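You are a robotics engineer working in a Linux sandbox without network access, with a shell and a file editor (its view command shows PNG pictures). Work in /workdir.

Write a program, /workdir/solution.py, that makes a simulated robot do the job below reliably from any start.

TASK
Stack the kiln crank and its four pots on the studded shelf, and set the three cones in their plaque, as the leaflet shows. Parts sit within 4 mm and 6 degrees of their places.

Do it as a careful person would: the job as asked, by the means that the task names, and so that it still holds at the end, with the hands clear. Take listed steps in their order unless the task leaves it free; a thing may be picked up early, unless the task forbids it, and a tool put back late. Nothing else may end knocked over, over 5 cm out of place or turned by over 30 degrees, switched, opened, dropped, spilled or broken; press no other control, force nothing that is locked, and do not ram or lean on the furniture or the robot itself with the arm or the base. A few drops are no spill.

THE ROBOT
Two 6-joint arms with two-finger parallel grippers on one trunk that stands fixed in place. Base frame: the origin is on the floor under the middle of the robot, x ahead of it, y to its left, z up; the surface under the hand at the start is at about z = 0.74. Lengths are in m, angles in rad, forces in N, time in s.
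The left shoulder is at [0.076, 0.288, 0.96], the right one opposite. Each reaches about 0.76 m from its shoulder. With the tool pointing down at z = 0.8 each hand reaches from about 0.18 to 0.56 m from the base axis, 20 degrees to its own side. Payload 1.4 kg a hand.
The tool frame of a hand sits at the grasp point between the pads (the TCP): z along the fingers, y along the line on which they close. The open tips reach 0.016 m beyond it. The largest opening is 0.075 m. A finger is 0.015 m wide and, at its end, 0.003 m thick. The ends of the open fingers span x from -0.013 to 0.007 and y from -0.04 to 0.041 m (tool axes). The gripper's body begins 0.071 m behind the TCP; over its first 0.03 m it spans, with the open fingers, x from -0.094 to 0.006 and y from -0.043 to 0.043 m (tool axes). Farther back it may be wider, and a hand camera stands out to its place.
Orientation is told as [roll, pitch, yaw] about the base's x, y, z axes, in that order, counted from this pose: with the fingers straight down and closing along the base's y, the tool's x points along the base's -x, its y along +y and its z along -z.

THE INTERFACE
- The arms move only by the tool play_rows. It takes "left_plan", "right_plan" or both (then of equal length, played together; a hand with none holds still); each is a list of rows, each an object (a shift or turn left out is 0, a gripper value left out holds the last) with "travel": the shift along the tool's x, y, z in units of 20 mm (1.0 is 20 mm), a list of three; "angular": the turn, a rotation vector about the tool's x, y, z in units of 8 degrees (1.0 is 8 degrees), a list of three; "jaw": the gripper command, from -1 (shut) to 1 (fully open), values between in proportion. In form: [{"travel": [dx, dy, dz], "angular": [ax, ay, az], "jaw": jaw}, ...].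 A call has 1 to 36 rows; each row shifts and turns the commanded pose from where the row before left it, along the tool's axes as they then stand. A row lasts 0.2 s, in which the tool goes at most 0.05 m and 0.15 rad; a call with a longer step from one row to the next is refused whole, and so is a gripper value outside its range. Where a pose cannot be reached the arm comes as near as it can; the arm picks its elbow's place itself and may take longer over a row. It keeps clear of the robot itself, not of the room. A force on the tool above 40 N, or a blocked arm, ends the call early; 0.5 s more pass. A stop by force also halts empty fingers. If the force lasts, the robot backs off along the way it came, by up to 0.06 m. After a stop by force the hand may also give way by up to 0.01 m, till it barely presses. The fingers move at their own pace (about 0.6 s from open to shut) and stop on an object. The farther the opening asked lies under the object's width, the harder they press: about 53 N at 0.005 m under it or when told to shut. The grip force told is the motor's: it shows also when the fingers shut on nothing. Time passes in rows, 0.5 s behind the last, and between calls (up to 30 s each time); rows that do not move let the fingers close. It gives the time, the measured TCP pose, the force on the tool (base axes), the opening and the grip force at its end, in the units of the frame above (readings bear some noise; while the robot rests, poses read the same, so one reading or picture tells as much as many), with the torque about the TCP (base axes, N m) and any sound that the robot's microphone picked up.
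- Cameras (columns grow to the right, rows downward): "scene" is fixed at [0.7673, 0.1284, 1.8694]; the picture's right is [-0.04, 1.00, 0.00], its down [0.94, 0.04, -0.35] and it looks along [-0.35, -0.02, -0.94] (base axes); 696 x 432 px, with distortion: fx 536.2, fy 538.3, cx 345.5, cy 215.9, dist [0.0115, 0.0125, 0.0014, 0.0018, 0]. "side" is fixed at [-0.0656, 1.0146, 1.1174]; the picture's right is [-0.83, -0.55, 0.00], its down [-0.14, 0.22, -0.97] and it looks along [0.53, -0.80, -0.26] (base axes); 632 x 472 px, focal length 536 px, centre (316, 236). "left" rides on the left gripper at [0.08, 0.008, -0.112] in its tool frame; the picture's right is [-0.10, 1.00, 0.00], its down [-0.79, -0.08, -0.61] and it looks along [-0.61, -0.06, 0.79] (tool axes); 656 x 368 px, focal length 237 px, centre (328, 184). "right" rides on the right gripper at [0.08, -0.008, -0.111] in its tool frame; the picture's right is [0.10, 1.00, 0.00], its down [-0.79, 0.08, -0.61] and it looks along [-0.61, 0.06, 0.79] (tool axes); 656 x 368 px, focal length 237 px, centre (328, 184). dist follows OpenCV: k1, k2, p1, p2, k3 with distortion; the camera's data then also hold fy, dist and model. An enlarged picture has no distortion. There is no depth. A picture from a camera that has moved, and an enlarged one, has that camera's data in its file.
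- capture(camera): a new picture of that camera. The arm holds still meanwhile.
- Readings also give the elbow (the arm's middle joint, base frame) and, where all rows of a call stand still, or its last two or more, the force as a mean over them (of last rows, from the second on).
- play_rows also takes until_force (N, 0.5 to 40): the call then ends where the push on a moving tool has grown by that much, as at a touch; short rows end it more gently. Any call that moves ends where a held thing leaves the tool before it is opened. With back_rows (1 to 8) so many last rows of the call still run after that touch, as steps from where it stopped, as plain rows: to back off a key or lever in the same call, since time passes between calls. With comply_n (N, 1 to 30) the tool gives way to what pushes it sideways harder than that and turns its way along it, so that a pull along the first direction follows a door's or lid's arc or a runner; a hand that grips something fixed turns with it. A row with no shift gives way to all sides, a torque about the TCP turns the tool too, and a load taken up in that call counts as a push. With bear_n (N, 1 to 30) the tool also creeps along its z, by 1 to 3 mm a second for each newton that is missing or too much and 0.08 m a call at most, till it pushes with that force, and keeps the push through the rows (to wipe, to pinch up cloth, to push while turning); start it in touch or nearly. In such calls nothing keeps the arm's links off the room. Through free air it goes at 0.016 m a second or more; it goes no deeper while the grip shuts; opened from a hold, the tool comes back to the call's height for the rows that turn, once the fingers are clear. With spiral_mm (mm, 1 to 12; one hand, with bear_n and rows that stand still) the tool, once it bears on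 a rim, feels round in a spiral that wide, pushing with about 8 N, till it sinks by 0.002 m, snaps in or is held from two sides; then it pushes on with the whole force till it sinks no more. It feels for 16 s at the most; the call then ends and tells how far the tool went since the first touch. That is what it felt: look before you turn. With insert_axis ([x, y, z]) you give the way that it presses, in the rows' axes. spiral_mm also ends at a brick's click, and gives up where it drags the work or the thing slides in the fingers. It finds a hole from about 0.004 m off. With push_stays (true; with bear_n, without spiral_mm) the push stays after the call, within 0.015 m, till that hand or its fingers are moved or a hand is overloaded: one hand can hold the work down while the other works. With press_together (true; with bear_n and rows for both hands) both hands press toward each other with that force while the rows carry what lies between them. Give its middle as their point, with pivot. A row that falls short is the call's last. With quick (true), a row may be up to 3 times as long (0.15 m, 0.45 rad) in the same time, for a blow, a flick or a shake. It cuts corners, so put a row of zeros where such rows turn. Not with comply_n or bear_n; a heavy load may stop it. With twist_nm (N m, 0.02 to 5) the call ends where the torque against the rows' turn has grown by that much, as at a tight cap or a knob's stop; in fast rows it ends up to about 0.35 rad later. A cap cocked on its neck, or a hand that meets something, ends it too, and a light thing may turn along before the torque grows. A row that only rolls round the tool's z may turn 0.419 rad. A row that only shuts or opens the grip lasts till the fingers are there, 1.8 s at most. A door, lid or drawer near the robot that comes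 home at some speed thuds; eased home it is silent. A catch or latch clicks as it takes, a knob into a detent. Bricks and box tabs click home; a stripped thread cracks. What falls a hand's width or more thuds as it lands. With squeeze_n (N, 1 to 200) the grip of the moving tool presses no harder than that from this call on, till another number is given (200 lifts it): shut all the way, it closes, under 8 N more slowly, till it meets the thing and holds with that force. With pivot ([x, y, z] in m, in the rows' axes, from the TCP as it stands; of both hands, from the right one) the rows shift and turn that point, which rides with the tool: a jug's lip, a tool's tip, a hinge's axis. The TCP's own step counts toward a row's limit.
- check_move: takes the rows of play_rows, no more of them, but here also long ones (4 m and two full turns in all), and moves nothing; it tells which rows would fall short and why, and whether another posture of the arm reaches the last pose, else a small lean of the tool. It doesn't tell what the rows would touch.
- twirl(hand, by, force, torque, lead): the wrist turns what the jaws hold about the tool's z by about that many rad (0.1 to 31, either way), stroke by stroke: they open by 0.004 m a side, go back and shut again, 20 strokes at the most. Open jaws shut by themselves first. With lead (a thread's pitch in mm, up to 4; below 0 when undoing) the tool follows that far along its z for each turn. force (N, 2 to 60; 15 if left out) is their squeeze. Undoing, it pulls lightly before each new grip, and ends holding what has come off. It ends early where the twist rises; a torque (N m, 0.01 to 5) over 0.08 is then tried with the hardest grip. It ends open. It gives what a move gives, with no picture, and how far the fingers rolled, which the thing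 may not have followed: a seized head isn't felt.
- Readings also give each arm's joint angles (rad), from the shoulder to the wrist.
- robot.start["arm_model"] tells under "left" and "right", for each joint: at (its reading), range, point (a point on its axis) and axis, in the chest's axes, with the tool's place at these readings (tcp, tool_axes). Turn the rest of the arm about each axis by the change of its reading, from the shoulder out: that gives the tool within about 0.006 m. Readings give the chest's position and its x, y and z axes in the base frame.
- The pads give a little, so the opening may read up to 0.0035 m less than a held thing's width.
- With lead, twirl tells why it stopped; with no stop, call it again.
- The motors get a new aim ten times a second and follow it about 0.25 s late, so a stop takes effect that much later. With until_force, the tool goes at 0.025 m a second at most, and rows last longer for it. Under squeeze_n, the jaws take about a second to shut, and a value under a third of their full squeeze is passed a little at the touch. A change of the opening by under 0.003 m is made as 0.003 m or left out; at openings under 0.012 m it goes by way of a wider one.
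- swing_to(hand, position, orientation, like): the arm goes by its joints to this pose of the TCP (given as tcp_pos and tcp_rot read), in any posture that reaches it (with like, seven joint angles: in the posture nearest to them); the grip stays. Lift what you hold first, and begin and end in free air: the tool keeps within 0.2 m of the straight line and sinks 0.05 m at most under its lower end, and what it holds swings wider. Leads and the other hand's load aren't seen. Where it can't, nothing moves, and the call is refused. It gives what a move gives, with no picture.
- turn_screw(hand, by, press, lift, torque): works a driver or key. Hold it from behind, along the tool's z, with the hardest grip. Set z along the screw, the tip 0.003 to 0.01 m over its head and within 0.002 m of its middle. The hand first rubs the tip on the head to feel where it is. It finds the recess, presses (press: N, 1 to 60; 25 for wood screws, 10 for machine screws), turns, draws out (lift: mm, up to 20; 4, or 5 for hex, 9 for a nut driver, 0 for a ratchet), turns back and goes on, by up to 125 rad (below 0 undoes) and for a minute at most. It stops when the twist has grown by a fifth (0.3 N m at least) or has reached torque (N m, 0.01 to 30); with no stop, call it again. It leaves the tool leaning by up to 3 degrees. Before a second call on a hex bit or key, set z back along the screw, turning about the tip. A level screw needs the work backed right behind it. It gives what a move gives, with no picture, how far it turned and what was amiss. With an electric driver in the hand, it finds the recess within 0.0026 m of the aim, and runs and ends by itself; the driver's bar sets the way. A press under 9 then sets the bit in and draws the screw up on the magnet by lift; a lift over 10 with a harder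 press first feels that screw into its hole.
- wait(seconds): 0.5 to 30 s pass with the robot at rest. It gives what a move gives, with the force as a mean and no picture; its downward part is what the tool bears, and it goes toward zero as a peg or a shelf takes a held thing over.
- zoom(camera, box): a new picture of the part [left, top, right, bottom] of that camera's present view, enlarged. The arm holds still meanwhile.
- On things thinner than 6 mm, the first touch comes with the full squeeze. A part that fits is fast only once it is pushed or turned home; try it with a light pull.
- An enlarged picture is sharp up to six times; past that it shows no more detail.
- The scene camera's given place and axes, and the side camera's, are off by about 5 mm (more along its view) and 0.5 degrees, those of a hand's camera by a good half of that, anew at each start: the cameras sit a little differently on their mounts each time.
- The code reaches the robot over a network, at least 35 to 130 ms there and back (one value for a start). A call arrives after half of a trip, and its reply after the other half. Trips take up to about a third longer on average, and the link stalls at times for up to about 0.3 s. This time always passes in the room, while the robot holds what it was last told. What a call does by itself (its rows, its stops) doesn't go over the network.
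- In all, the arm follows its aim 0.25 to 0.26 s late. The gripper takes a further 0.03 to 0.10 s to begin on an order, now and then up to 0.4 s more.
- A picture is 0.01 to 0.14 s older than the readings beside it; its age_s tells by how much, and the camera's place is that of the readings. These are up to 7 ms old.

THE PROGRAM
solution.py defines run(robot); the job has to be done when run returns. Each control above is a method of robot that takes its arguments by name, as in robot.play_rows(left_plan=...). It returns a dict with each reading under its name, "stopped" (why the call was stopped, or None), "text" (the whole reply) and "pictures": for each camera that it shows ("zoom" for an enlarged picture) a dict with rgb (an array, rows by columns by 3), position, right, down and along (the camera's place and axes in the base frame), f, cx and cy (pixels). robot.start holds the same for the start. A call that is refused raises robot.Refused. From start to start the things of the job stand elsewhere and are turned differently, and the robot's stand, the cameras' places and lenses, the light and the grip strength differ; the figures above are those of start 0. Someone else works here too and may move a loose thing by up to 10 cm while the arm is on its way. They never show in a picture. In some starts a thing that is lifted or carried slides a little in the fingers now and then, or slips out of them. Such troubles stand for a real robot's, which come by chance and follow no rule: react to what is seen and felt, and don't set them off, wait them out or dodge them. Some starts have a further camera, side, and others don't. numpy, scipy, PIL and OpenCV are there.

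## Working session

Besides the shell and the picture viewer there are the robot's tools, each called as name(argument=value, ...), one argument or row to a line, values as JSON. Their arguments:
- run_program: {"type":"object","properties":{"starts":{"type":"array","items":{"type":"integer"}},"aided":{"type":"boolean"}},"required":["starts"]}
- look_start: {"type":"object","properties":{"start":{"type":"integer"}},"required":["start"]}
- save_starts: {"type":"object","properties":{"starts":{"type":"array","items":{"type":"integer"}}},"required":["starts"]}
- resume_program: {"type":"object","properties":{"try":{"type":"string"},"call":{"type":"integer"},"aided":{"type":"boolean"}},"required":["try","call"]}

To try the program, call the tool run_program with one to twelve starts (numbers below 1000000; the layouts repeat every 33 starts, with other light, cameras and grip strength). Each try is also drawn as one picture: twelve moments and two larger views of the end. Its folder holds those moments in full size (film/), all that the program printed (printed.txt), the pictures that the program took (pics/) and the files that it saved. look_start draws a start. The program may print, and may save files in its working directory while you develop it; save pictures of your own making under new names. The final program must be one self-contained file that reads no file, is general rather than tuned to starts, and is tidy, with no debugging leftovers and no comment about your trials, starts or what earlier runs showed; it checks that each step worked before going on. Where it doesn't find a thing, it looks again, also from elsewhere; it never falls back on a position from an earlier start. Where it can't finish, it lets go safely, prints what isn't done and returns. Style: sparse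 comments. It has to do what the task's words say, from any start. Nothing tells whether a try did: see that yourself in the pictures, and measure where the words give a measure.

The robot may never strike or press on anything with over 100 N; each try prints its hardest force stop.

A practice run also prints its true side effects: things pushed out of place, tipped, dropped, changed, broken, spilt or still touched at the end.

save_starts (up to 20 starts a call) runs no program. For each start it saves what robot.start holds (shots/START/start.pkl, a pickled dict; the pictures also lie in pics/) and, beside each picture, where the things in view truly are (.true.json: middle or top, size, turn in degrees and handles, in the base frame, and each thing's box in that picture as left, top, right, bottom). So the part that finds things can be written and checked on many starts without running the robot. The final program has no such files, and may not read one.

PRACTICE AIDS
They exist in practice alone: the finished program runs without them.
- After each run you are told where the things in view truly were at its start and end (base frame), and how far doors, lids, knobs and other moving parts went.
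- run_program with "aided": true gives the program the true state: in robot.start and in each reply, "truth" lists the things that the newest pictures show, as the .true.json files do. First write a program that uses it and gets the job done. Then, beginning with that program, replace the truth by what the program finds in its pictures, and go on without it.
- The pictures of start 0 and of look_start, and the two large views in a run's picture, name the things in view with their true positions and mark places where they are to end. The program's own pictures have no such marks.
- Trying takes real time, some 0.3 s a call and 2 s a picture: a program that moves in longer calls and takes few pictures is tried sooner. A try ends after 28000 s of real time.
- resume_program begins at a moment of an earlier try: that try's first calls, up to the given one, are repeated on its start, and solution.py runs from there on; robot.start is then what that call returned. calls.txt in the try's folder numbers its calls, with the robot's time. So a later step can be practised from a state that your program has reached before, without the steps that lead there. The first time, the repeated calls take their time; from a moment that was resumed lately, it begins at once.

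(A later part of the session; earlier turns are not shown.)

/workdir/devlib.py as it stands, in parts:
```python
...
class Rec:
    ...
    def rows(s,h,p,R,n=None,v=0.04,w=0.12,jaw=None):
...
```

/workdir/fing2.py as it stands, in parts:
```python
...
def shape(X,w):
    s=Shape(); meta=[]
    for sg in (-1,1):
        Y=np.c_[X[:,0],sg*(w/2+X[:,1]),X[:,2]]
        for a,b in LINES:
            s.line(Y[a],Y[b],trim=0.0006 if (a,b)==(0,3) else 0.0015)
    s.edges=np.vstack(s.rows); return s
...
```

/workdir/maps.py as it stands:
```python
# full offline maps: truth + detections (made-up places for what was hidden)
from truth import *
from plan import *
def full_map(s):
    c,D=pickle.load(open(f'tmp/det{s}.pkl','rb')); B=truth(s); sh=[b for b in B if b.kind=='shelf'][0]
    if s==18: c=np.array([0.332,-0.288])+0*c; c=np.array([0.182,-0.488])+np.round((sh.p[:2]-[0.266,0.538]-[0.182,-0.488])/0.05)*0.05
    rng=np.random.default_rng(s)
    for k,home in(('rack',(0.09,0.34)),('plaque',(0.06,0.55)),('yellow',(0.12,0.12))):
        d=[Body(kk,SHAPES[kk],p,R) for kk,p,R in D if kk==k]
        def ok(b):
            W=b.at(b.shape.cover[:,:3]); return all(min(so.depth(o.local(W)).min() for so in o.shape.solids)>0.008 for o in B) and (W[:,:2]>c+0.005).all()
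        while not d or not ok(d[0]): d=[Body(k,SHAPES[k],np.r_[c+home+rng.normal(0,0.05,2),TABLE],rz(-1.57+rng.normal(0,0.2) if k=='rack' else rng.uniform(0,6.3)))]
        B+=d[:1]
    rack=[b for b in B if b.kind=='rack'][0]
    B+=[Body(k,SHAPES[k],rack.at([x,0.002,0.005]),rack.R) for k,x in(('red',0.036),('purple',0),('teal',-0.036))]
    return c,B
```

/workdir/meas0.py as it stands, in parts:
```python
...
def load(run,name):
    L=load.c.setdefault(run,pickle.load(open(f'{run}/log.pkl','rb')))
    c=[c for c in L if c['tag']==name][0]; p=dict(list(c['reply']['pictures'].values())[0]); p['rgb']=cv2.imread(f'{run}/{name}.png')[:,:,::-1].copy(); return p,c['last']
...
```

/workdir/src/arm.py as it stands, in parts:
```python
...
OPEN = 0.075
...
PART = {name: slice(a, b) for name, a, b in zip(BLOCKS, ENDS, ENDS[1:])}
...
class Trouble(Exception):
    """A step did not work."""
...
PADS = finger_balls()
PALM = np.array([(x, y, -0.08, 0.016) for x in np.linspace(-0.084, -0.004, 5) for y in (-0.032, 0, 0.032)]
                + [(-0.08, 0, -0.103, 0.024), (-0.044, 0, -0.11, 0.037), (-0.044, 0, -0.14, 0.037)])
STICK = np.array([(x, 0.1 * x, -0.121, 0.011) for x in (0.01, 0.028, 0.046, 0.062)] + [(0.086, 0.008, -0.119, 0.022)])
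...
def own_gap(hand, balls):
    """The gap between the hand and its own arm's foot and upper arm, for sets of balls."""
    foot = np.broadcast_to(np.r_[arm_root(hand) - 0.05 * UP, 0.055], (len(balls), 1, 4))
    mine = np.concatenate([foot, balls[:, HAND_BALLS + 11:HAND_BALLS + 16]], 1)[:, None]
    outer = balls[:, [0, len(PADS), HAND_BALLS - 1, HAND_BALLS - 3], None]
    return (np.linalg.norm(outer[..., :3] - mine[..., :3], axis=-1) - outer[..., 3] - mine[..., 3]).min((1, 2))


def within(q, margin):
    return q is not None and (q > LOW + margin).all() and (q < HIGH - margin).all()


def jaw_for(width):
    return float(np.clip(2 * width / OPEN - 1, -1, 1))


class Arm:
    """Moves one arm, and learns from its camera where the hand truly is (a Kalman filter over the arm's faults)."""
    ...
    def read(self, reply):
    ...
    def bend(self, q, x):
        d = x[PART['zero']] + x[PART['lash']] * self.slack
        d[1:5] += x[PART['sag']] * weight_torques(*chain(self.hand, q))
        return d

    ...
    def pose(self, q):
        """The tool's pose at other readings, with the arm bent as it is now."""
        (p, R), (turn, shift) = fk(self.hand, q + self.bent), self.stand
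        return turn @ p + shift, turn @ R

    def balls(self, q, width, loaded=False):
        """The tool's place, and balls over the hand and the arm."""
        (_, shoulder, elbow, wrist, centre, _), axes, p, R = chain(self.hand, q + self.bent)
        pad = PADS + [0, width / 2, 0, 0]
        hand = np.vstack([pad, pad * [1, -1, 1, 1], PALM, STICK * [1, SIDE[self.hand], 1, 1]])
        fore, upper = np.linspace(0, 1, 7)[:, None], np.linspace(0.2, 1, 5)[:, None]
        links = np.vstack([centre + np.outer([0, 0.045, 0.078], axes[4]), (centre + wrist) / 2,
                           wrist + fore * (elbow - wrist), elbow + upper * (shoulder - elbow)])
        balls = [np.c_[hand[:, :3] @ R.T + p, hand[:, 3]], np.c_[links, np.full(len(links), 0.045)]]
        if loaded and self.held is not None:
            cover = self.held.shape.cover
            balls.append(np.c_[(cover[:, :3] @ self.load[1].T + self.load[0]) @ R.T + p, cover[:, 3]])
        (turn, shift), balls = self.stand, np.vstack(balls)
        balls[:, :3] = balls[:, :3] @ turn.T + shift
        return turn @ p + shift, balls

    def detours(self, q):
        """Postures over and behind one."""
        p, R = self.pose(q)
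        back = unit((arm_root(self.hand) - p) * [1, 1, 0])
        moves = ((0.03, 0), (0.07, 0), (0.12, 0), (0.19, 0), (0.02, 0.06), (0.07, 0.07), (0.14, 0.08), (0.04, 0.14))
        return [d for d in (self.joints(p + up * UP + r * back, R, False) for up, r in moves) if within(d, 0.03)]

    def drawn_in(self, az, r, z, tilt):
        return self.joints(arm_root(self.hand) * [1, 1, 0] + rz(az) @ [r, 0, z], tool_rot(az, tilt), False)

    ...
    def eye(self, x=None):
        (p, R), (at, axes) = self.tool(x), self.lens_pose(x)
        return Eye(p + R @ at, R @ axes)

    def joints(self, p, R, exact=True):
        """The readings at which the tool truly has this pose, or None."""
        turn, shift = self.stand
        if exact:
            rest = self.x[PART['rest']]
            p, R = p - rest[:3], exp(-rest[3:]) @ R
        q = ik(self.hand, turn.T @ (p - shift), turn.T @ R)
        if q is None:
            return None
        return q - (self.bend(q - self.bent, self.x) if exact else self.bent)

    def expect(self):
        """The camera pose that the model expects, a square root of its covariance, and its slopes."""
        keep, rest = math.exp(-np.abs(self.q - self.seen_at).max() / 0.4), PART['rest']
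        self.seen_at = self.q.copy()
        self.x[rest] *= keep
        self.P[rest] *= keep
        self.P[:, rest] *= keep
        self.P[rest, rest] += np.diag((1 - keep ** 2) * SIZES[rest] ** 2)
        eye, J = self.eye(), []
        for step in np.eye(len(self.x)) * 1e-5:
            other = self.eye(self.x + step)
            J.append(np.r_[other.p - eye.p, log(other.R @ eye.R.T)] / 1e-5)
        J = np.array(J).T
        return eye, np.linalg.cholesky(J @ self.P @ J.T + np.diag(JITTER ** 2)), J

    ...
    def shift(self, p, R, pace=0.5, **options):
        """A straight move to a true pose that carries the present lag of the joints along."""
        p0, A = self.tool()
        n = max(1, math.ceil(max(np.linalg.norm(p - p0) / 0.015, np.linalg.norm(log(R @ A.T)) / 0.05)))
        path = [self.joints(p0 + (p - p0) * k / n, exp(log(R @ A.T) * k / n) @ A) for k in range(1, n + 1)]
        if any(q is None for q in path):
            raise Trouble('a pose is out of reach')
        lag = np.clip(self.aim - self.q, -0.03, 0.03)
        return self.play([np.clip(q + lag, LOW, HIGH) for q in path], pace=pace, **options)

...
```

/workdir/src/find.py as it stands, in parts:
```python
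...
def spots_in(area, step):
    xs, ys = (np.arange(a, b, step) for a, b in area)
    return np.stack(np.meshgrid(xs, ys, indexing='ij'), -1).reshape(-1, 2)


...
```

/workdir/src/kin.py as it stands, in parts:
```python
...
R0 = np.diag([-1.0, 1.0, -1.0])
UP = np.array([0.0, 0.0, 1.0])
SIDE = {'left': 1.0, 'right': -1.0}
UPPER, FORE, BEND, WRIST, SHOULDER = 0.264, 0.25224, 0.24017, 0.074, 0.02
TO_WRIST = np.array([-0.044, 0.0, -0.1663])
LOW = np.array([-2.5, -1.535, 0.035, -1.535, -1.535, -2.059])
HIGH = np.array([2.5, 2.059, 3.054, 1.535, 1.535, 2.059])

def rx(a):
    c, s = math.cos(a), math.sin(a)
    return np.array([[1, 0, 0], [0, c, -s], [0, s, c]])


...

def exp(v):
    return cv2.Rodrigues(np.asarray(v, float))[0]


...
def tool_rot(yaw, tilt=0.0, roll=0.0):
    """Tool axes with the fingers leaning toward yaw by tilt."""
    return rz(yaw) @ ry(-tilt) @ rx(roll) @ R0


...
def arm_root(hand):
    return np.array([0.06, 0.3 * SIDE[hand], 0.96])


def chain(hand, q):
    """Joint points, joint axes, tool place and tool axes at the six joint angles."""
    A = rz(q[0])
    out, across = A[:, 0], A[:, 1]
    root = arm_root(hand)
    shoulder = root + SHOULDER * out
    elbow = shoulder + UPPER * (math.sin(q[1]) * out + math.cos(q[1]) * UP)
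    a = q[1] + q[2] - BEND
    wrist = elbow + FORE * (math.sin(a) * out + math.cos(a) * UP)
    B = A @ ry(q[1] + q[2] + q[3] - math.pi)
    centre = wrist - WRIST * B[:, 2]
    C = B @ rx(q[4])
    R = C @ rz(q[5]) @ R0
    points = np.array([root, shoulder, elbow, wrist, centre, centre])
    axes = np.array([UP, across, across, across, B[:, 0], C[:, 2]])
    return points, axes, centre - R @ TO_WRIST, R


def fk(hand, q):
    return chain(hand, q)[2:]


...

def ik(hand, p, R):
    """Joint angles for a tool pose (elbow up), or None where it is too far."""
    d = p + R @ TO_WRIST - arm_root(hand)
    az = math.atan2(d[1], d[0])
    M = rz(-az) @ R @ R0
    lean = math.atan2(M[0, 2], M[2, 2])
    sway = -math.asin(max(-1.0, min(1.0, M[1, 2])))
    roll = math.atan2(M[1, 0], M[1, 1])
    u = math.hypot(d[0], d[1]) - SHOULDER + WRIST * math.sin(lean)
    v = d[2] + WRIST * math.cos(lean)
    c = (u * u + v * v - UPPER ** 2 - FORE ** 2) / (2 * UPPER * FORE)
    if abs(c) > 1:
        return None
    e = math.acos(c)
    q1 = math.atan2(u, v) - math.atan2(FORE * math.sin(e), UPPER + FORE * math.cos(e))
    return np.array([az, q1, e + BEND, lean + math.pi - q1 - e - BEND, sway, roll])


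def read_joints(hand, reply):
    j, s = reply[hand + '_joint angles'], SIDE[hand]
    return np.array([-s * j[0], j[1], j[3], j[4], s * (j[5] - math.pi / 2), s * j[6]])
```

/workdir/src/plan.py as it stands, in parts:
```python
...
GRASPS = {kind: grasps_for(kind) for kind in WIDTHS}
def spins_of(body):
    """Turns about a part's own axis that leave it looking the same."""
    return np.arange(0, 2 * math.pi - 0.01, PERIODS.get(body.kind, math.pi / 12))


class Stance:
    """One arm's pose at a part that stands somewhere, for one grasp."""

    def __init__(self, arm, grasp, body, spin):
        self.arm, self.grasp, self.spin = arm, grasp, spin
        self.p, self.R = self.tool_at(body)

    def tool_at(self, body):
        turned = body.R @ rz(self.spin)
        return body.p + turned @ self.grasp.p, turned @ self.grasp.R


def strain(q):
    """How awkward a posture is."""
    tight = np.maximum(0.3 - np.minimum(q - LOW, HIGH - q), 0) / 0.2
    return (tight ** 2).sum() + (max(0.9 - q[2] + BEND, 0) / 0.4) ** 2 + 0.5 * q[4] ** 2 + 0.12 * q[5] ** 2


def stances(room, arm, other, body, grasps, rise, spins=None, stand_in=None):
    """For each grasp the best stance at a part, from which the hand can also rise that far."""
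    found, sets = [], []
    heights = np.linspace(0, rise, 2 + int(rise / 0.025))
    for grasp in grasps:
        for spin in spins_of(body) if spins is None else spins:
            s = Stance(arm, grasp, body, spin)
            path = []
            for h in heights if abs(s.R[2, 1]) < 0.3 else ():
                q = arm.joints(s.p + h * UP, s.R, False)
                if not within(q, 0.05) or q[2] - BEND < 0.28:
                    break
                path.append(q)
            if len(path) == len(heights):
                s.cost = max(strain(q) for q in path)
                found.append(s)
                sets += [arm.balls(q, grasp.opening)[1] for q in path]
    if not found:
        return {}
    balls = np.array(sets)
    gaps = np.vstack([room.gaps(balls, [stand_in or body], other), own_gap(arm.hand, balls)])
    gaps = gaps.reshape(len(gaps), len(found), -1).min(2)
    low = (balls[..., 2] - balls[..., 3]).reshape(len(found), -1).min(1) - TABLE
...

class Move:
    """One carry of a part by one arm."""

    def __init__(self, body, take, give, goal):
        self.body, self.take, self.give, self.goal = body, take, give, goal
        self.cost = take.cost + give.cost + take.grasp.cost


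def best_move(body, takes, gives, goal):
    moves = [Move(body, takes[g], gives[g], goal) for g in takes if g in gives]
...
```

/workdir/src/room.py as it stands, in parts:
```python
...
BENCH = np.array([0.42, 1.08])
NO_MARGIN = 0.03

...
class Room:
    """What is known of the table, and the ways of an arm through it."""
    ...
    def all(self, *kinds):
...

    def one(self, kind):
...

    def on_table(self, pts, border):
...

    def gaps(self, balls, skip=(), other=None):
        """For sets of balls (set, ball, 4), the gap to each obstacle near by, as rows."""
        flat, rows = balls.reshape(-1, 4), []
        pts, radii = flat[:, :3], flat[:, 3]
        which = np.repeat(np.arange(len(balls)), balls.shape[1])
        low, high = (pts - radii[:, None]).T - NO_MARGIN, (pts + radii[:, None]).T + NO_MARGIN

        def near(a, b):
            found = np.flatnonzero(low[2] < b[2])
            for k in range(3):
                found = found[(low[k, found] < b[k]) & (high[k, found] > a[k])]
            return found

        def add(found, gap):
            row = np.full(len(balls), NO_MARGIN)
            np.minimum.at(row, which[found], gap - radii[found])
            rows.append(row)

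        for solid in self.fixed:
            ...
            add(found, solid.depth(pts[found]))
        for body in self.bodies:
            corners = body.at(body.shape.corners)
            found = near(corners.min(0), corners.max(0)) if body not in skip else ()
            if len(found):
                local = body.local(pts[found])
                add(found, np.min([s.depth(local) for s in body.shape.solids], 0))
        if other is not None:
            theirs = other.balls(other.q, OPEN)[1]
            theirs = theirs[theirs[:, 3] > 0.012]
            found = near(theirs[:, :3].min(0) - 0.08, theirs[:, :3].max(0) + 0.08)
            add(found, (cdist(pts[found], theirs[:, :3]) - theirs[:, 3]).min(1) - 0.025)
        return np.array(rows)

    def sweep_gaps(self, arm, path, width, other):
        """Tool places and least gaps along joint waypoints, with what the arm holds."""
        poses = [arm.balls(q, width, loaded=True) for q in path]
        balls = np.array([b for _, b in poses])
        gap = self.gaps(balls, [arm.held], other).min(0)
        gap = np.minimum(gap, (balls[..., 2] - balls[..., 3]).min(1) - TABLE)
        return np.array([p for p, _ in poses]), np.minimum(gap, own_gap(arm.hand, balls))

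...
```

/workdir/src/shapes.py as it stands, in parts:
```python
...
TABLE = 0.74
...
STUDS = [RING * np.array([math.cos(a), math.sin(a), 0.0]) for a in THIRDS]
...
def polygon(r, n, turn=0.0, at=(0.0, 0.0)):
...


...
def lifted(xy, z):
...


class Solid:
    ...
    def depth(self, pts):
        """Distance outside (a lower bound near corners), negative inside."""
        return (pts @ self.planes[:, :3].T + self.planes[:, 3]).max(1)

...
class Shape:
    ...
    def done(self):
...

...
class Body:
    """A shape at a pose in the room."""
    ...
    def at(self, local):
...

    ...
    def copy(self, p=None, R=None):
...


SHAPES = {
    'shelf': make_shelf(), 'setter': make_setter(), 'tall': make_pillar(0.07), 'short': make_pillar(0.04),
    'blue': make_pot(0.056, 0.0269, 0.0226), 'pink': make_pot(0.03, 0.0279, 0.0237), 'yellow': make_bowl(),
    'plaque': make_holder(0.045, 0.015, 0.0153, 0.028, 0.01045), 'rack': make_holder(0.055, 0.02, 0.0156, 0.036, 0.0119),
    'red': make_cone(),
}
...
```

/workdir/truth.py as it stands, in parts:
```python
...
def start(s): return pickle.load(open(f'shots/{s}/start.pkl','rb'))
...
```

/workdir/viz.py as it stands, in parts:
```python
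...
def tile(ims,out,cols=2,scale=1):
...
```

```bash
cd /workdir && python - <<'E'
s=open('src/kin.py').read()
i=s.index("def rx(a)"); j=s.index("def exp(v)")
s=s[:i]+'''def about(axis, angle):
    R = np.zeros(np.shape(angle) + (3, 3))
    i, j = (axis + 1) % 3, (axis + 2) % 3
    R[..., axis, axis] = 1
    R[..., i, i] = R[..., j, j] = np.cos(angle)
    R[..., j, i] = np.sin(angle)
    R[..., i, j] = -R[..., j, i]
    return R


def rx(angle):
    return about(0, angle)


def ry(angle):
    return about(1, angle)


def rz(angle):
    return about(2, angle)


'''+s[j:]
i=s.index("def chain("); j=s.index("def fk(")
s=s[:i]+'''def chain(hand, q):
    """Joint points, joint axes, tool place and tool axes at the six joint angles (or at many sets of them)."""
    az, a, b, c, sway, roll = np.moveaxis(q, -1, 0)
    A = rz(az)
    out, across = A[..., 0], A[..., 1]
    root = arm_root(hand) + 0 * out
    shoulder = root + SHOULDER * out
    elbow = shoulder + UPPER * (A @ ry(a))[..., 2]
    wrist = elbow + FORE * (A @ ry(a + b - BEND))[..., 2]
    B = A @ ry(a + b + c - math.pi)
    centre = wrist - WRIST * B[..., 2]
    C = B @ rx(sway)
    R = C @ rz(roll) @ R0
    points = np.array([root, shoulder, elbow, wrist, centre, centre])
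    axes = np.array([A[..., 2], across, across, across, B[..., 0], C[..., 2]])
    return points, axes, centre - R @ TO_WRIST, R


'''+s[j:]
i=s.index("def ik("); j=s.index("def read_joints(")
s=s[:i]+'''def ik(hand, p, R):
    """Joint angles for tool poses (elbow up); not a number where one is too far."""
    x, y, z = np.moveaxis(p + R @ TO_WRIST - arm_root(hand), -1, 0)
    az = np.arctan2(y, x)
    M = rz(-az) @ R @ R0
    lean = np.arctan2(M[..., 0, 2], M[..., 2, 2])
    sway = -np.arcsin(np.clip(M[..., 1, 2], -1, 1))
    roll = np.arctan2(M[..., 1, 0], M[..., 1, 1])
    u = np.hypot(x, y) - SHOULDER + WRIST * np.sin(lean)
    v = z + WRIST * np.cos(lean)
    c = (u * u + v * v - UPPER ** 2 - FORE ** 2) / (2 * UPPER * FORE)
    e = np.arccos(np.where(np.abs(c) < 1, c, np.nan))
    a = np.arctan2(u, v) - np.arctan2(FORE * np.sin(e), UPPER + FORE * np.cos(e))
    return np.stack([az, a, e + BEND, lean + math.pi - a - e - BEND, sway, roll], -1)


def within(q, margin):
    return ((q > LOW + margin) & (q < HIGH - margin)).all(-1)


'''+s[j:]
open('src/kin.py','w').write(s)

s=open('src/arm.py').read()
i=s.index("def within("); j=s.index("def jaw_for(")
s=s[:i]+s[j:]
i=s.index("    def balls(self"); j=s.index("    def detours(")
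s=s[:i]+'''    def balls(self, q, width, loaded=False):
        """For many readings, the tool's places and balls over the hand and the arm."""
        (_, shoulder, elbow, wrist, centre, _), axes, p, R = chain(self.hand, q + self.bent)
        hand = np.tile(np.vstack([PADS, PADS, PALM, STICK * [1, SIDE[self.hand], 1, 1]]), (len(q), 1, 1))
        hand[:, :2 * len(PADS), 1] += np.reshape(width, (-1, 1)) / 2
        hand[:, :len(PADS), 1] *= -1
        links = [centre + k * axes[4] for k in (0, 0.045, 0.078)] + [(centre + wrist) / 2]
        links += [*np.linspace(wrist, elbow, 7), *np.linspace(elbow, shoulder, 6)[1:]]
        pts = [hand[..., :3] @ R.swapaxes(1, 2) + p[:, None], np.stack(links, 1)]
        radii = [hand[0, :, 3], np.full(len(links), 0.045)]
        if loaded and self.held is not None:
            cover = self.held.shape.cover
            pts.append((cover[:, :3] @ self.load[1].T + self.load[0]) @ R.swapaxes(1, 2) + p[:, None])
            radii.append(cover[:, 3])
        turn, shift = self.stand
        pts = np.concatenate(pts, 1) @ turn.T + shift
        return p @ turn.T + shift, np.dstack([pts, np.tile(np.concatenate(radii), (len(q), 1))])

'''+s[j:]
i=s.index("    def joints(self"); j=s.index("    def expect(")
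s=s[:i]+'''    def rough_joints(self, p, R):
        turn, shift = self.stand
        return ik(self.hand, (p - shift) @ turn, turn.T @ R) - self.bent

    def joints(self, p, R):
        """The readings at which the tool truly has this pose."""
        rest = self.x[PART['rest']]
        q = self.rough_joints(p - rest[:3], exp(-rest[3:]) @ R)
        if not within(q, -0.01):
            raise Trouble('a pose is out of reach')
        return q + self.bent - self.bend(q, self.x)

'''+s[j:]
s=s.replace("self.joints(p + up * UP + r * back, R, False)","self.rough_joints(p + up * UP + r * back, R)").replace("self.joints(arm_root(self.hand) * [1, 1, 0] + rz(az) @ [r, 0, z], tool_rot(az, tilt), False)","self.rough_joints(arm_root(self.hand) * [1, 1, 0] + rz(az) @ [r, 0, z], tool_rot(az, tilt))")
s=s.replace("""        if any(q is None for q in path):
            raise Trouble('a pose is out of reach')
""","")
open('src/arm.py','w').write(s)

s=open('src/room.py').read()
s=s.replace("theirs = other.balls(other.q, OPEN)[1]\n","theirs = other.balls(other.q[None], OPEN)[1][0]\n")
s=s.replace("""        poses = [arm.balls(q, width, loaded=True) for q in path]
        balls = np.array([b for _, b in poses])
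""","""        pts, balls = arm.balls(np.array(path), width, loaded=True)
""").replace("return np.array([p for p, _ in poses]), np.minimum","return pts, np.minimum")
s=s.replace("flat, rows = balls.reshape(-1, 4), []","flat, rows = balls.reshape(-1, 4).astype(np.float32), []")
s=s.replace("low, high = (pts - radii[:, None]).T - NO_MARGIN, (pts + radii[:, None]).T + NO_MARGIN","low, high = (np.ascontiguousarray(pts.T) + s * (radii + NO_MARGIN) for s in (-1, 1))")
s=s.replace("""            found = np.flatnonzero(low[2] < b[2])
            for k in range(3):
                found = found[(low[k, found] < b[k]) & (high[k, found] > a[k])]
            return found
""","""            return np.flatnonzero(((low < b[:, None].astype(np.float32)) & (high > a[:, None].astype(np.float32))).all(0))
""").replace("NO_MARGIN = 0.03","NO_MARGIN = 0.02")
s=s.replace("""            row = np.full(len(balls), NO_MARGIN)
            np.minimum.at(row, which[found], gap - radii[found])
            rows.append(row)
""","""            row = np.full(len(flat), NO_MARGIN, np.float32)
            row[found] = gap - radii[found]
            rows.append(row.reshape(len(balls), -1).min(1))
""").replace("        which = np.repeat(np.arange(len(balls)), balls.shape[1])\n","")
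open('src/room.py','w').write(s)
s=open('src/shapes.py').read()
s=s.replace("return (pts @ self.planes[:, :3].T + self.planes[:, 3]).max(1)","return (self.planes[:, :3] @ pts.T + self.planes[:, 3:]).max(0)")
open('src/shapes.py','w').write(s)

s=open('src/plan.py').read()
i=s.index("class Stance:"); j=s.index("class Move:")
s=s[:i]+'''class Stance:
    """One arm's pose at a part that stands somewhere, for one grasp."""

    def __init__(self, arm, grasp, spin, cost):
        self.arm, self.grasp, self.spin, self.cost = arm, grasp, spin, cost

    def tool_at(self, body):
        turned = body.R @ rz(self.spin)
        return body.p + turned @ self.grasp.p, turned @ self.grasp.R


def strain(q):
    """How awkward postures are."""
    tight = np.maximum(0.3 - np.minimum(q - LOW, HIGH - q), 0) / 0.2
    straight = np.maximum(0.9 - q[..., 2] + BEND, 0) / 0.4
    return (tight ** 2).sum(-1) + straight ** 2 + 0.5 * q[..., 4] ** 2 + 0.12 * q[..., 5] ** 2


def stances(room, arm, other, body, grasps, rise, skip):
    """For each grasp the best stance at a part, from which the hand can also rise that far."""
    if not grasps:
        return {}
    spins, heights = spins_of(body), np.linspace(0, rise, 2 + int(rise / 0.025))
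    which, spin = (a.ravel() for a in np.meshgrid(np.arange(len(grasps)), spins))
    turned = body.R @ rz(spin)
    p = body.p + (turned @ np.array([g.p for g in grasps])[which, :, None])[..., 0]
    R = turned @ np.array([g.R for g in grasps])[which]
    q = arm.rough_joints(p + heights[:, None, None] * UP, R)
    left = np.flatnonzero((within(q, 0.05) & (q[..., 2] > BEND + 0.28)).all(0) & (np.abs(R[:, 2, 1]) < 0.55))
    cost, crowding, widths = strain(q).max(0), np.zeros(len(p)), np.array([g.opening for g in grasps])[which]
    for level in q:
        if len(left) == 0:
            return {}
        balls = arm.balls(level[left], widths[left])[1]
        gaps = np.vstack([room.gaps(balls, skip, other), own_gap(arm.hand, balls)])
        crowding[left] = np.maximum(crowding[left], ((np.maximum(0.012 - gaps, 0) / 0.006) ** 2).sum(0))
        left = left[(gaps.min(0) > 0.0012) & ((balls[..., 2] - balls[..., 3]).min(1) > TABLE)]
        left = left[np.argsort((cost + crowding)[left])]
        left = left[np.tril(which[left] == which[left, None]).sum(1) <= 5]
    return {grasps[which[k]]: Stance(arm, grasps[which[k]], spin[k], cost[k] + crowding[k]) for k in left[::-1]}


'''+s[j:]
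s+='''

def rise_for(body):
    """How far a part is lifted before it is carried off."""
    return 0.03 if body.kind in ('setter', 'plaque') else 0.04


def free_spots(room, body, toward):
    """Clear places on the table for a part, the handiest first."""
    upright = Body(body.kind, body.shape, (0, 0, 0), rz(body.yaw) if body.R[2, 2] > 0.9 else np.eye(3))
    spots = lifted(spots_in(room.area, 0.0125), TABLE)
    spots = spots[room.on_table(spots, body.shape.radius + 0.018)]
    rim = np.vstack([np.zeros(2), polygon(body.shape.radius, 10), polygon(body.shape.radius / 2, 5)])
    spare = np.zeros(len(spots))
    for extra in (0.012, 0.024, 0.036):
        balls = np.dstack([spots[:, None] + lifted(rim, 0.008), np.full((len(spots), len(rim)), extra)])
        spare += room.gaps(balls, [body]).min(0) > 0
    cost = toward(spots) - 0.03 * spare
    chosen = []
    for k in np.argsort(cost):
        if spare[k] and all(np.linalg.norm(spots[k] - c.p) > 0.035 for c in chosen):
            chosen.append(upright.copy(spots[k]))
            if len(chosen) == 14:
                break
    return chosen


def plan_move(room, arms, bodies, goal, rise):
    """The next carry that brings one of these like parts to a goal: straight there, or to a spot on the table."""
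    kind = bodies[0].kind
    pairs = [(arms[0], arms[1]), (arms[1], arms[0])]
    gives = {a: stances(room, a, None, goal, GRASPS[kind], rise, [b for b in bodies if np.linalg.norm(b.p - goal.p) < 0.02])
             for a, _ in pairs}
    takes = {(b, a): stances(room, a, None, b, GRASPS[kind], rise_for(b), [b]) for b in bodies for a, _ in pairs}
    direct = [best_move(b, take, gives[a], goal) for (b, a), take in takes.items()]
    best = min(filter(None, direct), key=lambda m: m.cost, default=None)
    ends = {a: min(s.cost + s.grasp.cost for s in give.values()) for a, give in gives.items() if give}
    starts = {key: min(s.cost + s.grasp.cost for s in take.values()) for key, take in takes.items() if take}
    if not ends or not starts:
        return best
    last = min(ends, key=ends.get)
    body, first = min(starts, key=lambda key: starts[key] + 0.3 * (key[1] is not last))
    least, total = starts[body, first] + ends[last] + REGRASP, best.cost if best else np.inf

    def reach(spots):
        return np.max([np.abs(np.linalg.norm((spots - arm_root(a.hand))[:, :2], axis=1) - 0.35) for a in (first, last)], 0)

    for spot in free_spots(room, body, reach) if least < total else ():
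        put = best_move(body, takes[body, first], stances(room, first, None, spot, list(takes[body, first]), 0.04, [body]), spot)
        again = put and best_move(body, stances(room, last, None, spot, list(gives[last]), 0.04, [body]), gives[last], goal)
        if again and put.cost + again.cost + REGRASP < total:
            best, total = put, put.cost + again.cost + REGRASP
        if total < least + 1.0:
            break
    return best
'''
s=s.replace("TIPS =","REGRASP = 2.5\nTIPS =")
open('src/plan.py','w').write(s)
E
cat > plantest.py <<'E'
from maps import *
import time
def seats(room):
    sh=room.one('shelf'); z=0.016; out=[]
    for pot,pil in(('blue','tall'),('pink','short'),('green','short')):
        out.append((pot,sh.at([0,0,z]),0.03))
        for st in sorted(STUDS,key=lambda s:-np.linalg.norm(sh.at(s)-arm_root('left'))): out.append((pil,sh.at(st+z*UP),0.035))
        z+=0.07 if pil=='tall' else 0.04; out.append(('setter',sh.at([0,0,z]),0.045)); z+=0.012
    out.append(('yellow',sh.at([0,0,z]),0.03)); out.append(('plaque',sh.at([0,-0.1025,0.016]),0.03))
    for k,x in(('red',-1),('teal',0),('purple',1)): out.append((k,sh.at([x*0.028,-0.1005,0.021]),0.035))
    return [(Body(k,SHAPES[k],p,sh.R),r) for k,p,r in out]
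for s in map(int,sys.argv[1:]):
    class Rb: start=start(s)
    arms=[Arm(Rb,'left'),Arm(Rb,'right')]; c,B=full_map(s); room=Room(c); room.bodies=B; done=[]; msg=''; t=time.time(); n=0
    for goal,rise in seats(room):
        for i in range(3):
            m=plan_move(room,arms,[b for b in room.all(goal.kind) if b not in done],goal,rise)
            if m is None:
                b=[b for b in room.all(goal.kind) if b not in done][0]; msg+=' **%s(g%d)'%(goal.kind,sum(len(stances(room,a,None,goal,GRASPS[goal.kind],rise,[])) for a in arms)); b.p,b.R=goal.p,goal.R; done.append(b); break
            n+=1; m.body.p,m.body.R=m.goal.p,m.goal.R; g=m.take.grasp
            if m.cost>5: msg+=' %s%s%s%d%s:%.0f+%.0f'%(goal.kind[:2],'' if m.goal is goal else '>',m.take.arm.hand[0].upper(),round(math.degrees(math.acos(-g.R[2,2]))),'p'*(g.width==0.0108),m.take.cost,m.give.cost)
            if m.goal is goal: done.append(m.body); break
        else: msg+=' LOOP'+goal.kind
    print(s,n,'%.0fs'%(time.time()-t),msg,flush=True)
E
export OMP_NUM_THREADS=1 OPENBLAS_NUM_THREADS=1; (timeout 550 python plantest.py $(seq 0 2 32) > tmp/a.txt 2>&1 & timeout 550 python plantest.py $(seq 1 2 32) > tmp/b.txt 2>&1; wait); cat tmp/a.txt tmp/b.txt | sort -n
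```

```text
0 20 4s  **plaque(g0)
1 19 4s  **plaque(g0)
2 21 4s  **plaque(g0)
3 19 3s  **plaque(g0)
4 19 4s  **plaque(g0)
5 19 4s  **plaque(g0)
6 21 3s  plL41:1+13 teL41:0+9 puR41:0+8
7 20 5s  **plaque(g0)
8 19 4s  **plaque(g0)
9 20 4s  **plaque(g0)
10 19 3s  **plaque(g0)
11 21 4s  **plaque(g0)
12 19 4s  **plaque(g0)
13 22 5s  shL65p:0+3 **setter(g7) **plaque(g0)
14 21 4s  **plaque(g0)
15 19 3s  **plaque(g0)
16 20 4s  **plaque(g0)
17 19 3s  **plaque(g0)
18 22 4s  **plaque(g0)
19 20 3s  plL28:0+6
20 19 3s  **plaque(g0)
21 21 4s  **plaque(g0)
22 19 4s  **plaque(g0)
23 22 4s  **plaque(g0)
24 19 3s  **plaque(g0)
25 19 4s  **plaque(g0)
26 19 4s  **plaque(g1)
27 19 3s  **plaque(g0)
28 23 4s  **plaque(g0)
29 19 4s  **plaque(g0)
30 21 4s  **plaque(g0)
31 19 4s  **plaque(g0)
32 21 4s  **plaque(g0)
```

```bash
cd /workdir; ls; wc -l src/*.py
```

```text
__pycache__
ba.py
cal1.py
cal2.py
cal3.py
cal4.py
cal5.py
col.py
col2.py
det1.py
devlib.py
exp2.py
exp3.py
exp4.py
fing.py
fing2.py
fit8.py
fit8b.py
furn.py
furn2.py
furn3.py
furn4.py
grip0.py
lay.py
maps.py
meas0.py
montage.py
ortho0.py
out.txt
pics
plantest.py
runs
shots
solution.py
src
start0
stitch.py
tmp
truth.py
viz.py
  245 src/arm.py
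  131 src/find.py
  117 src/kin.py
  160 src/plan.py
  113 src/room.py
  269 src/shapes.py
  262 src/vision.py
 1297 total
```

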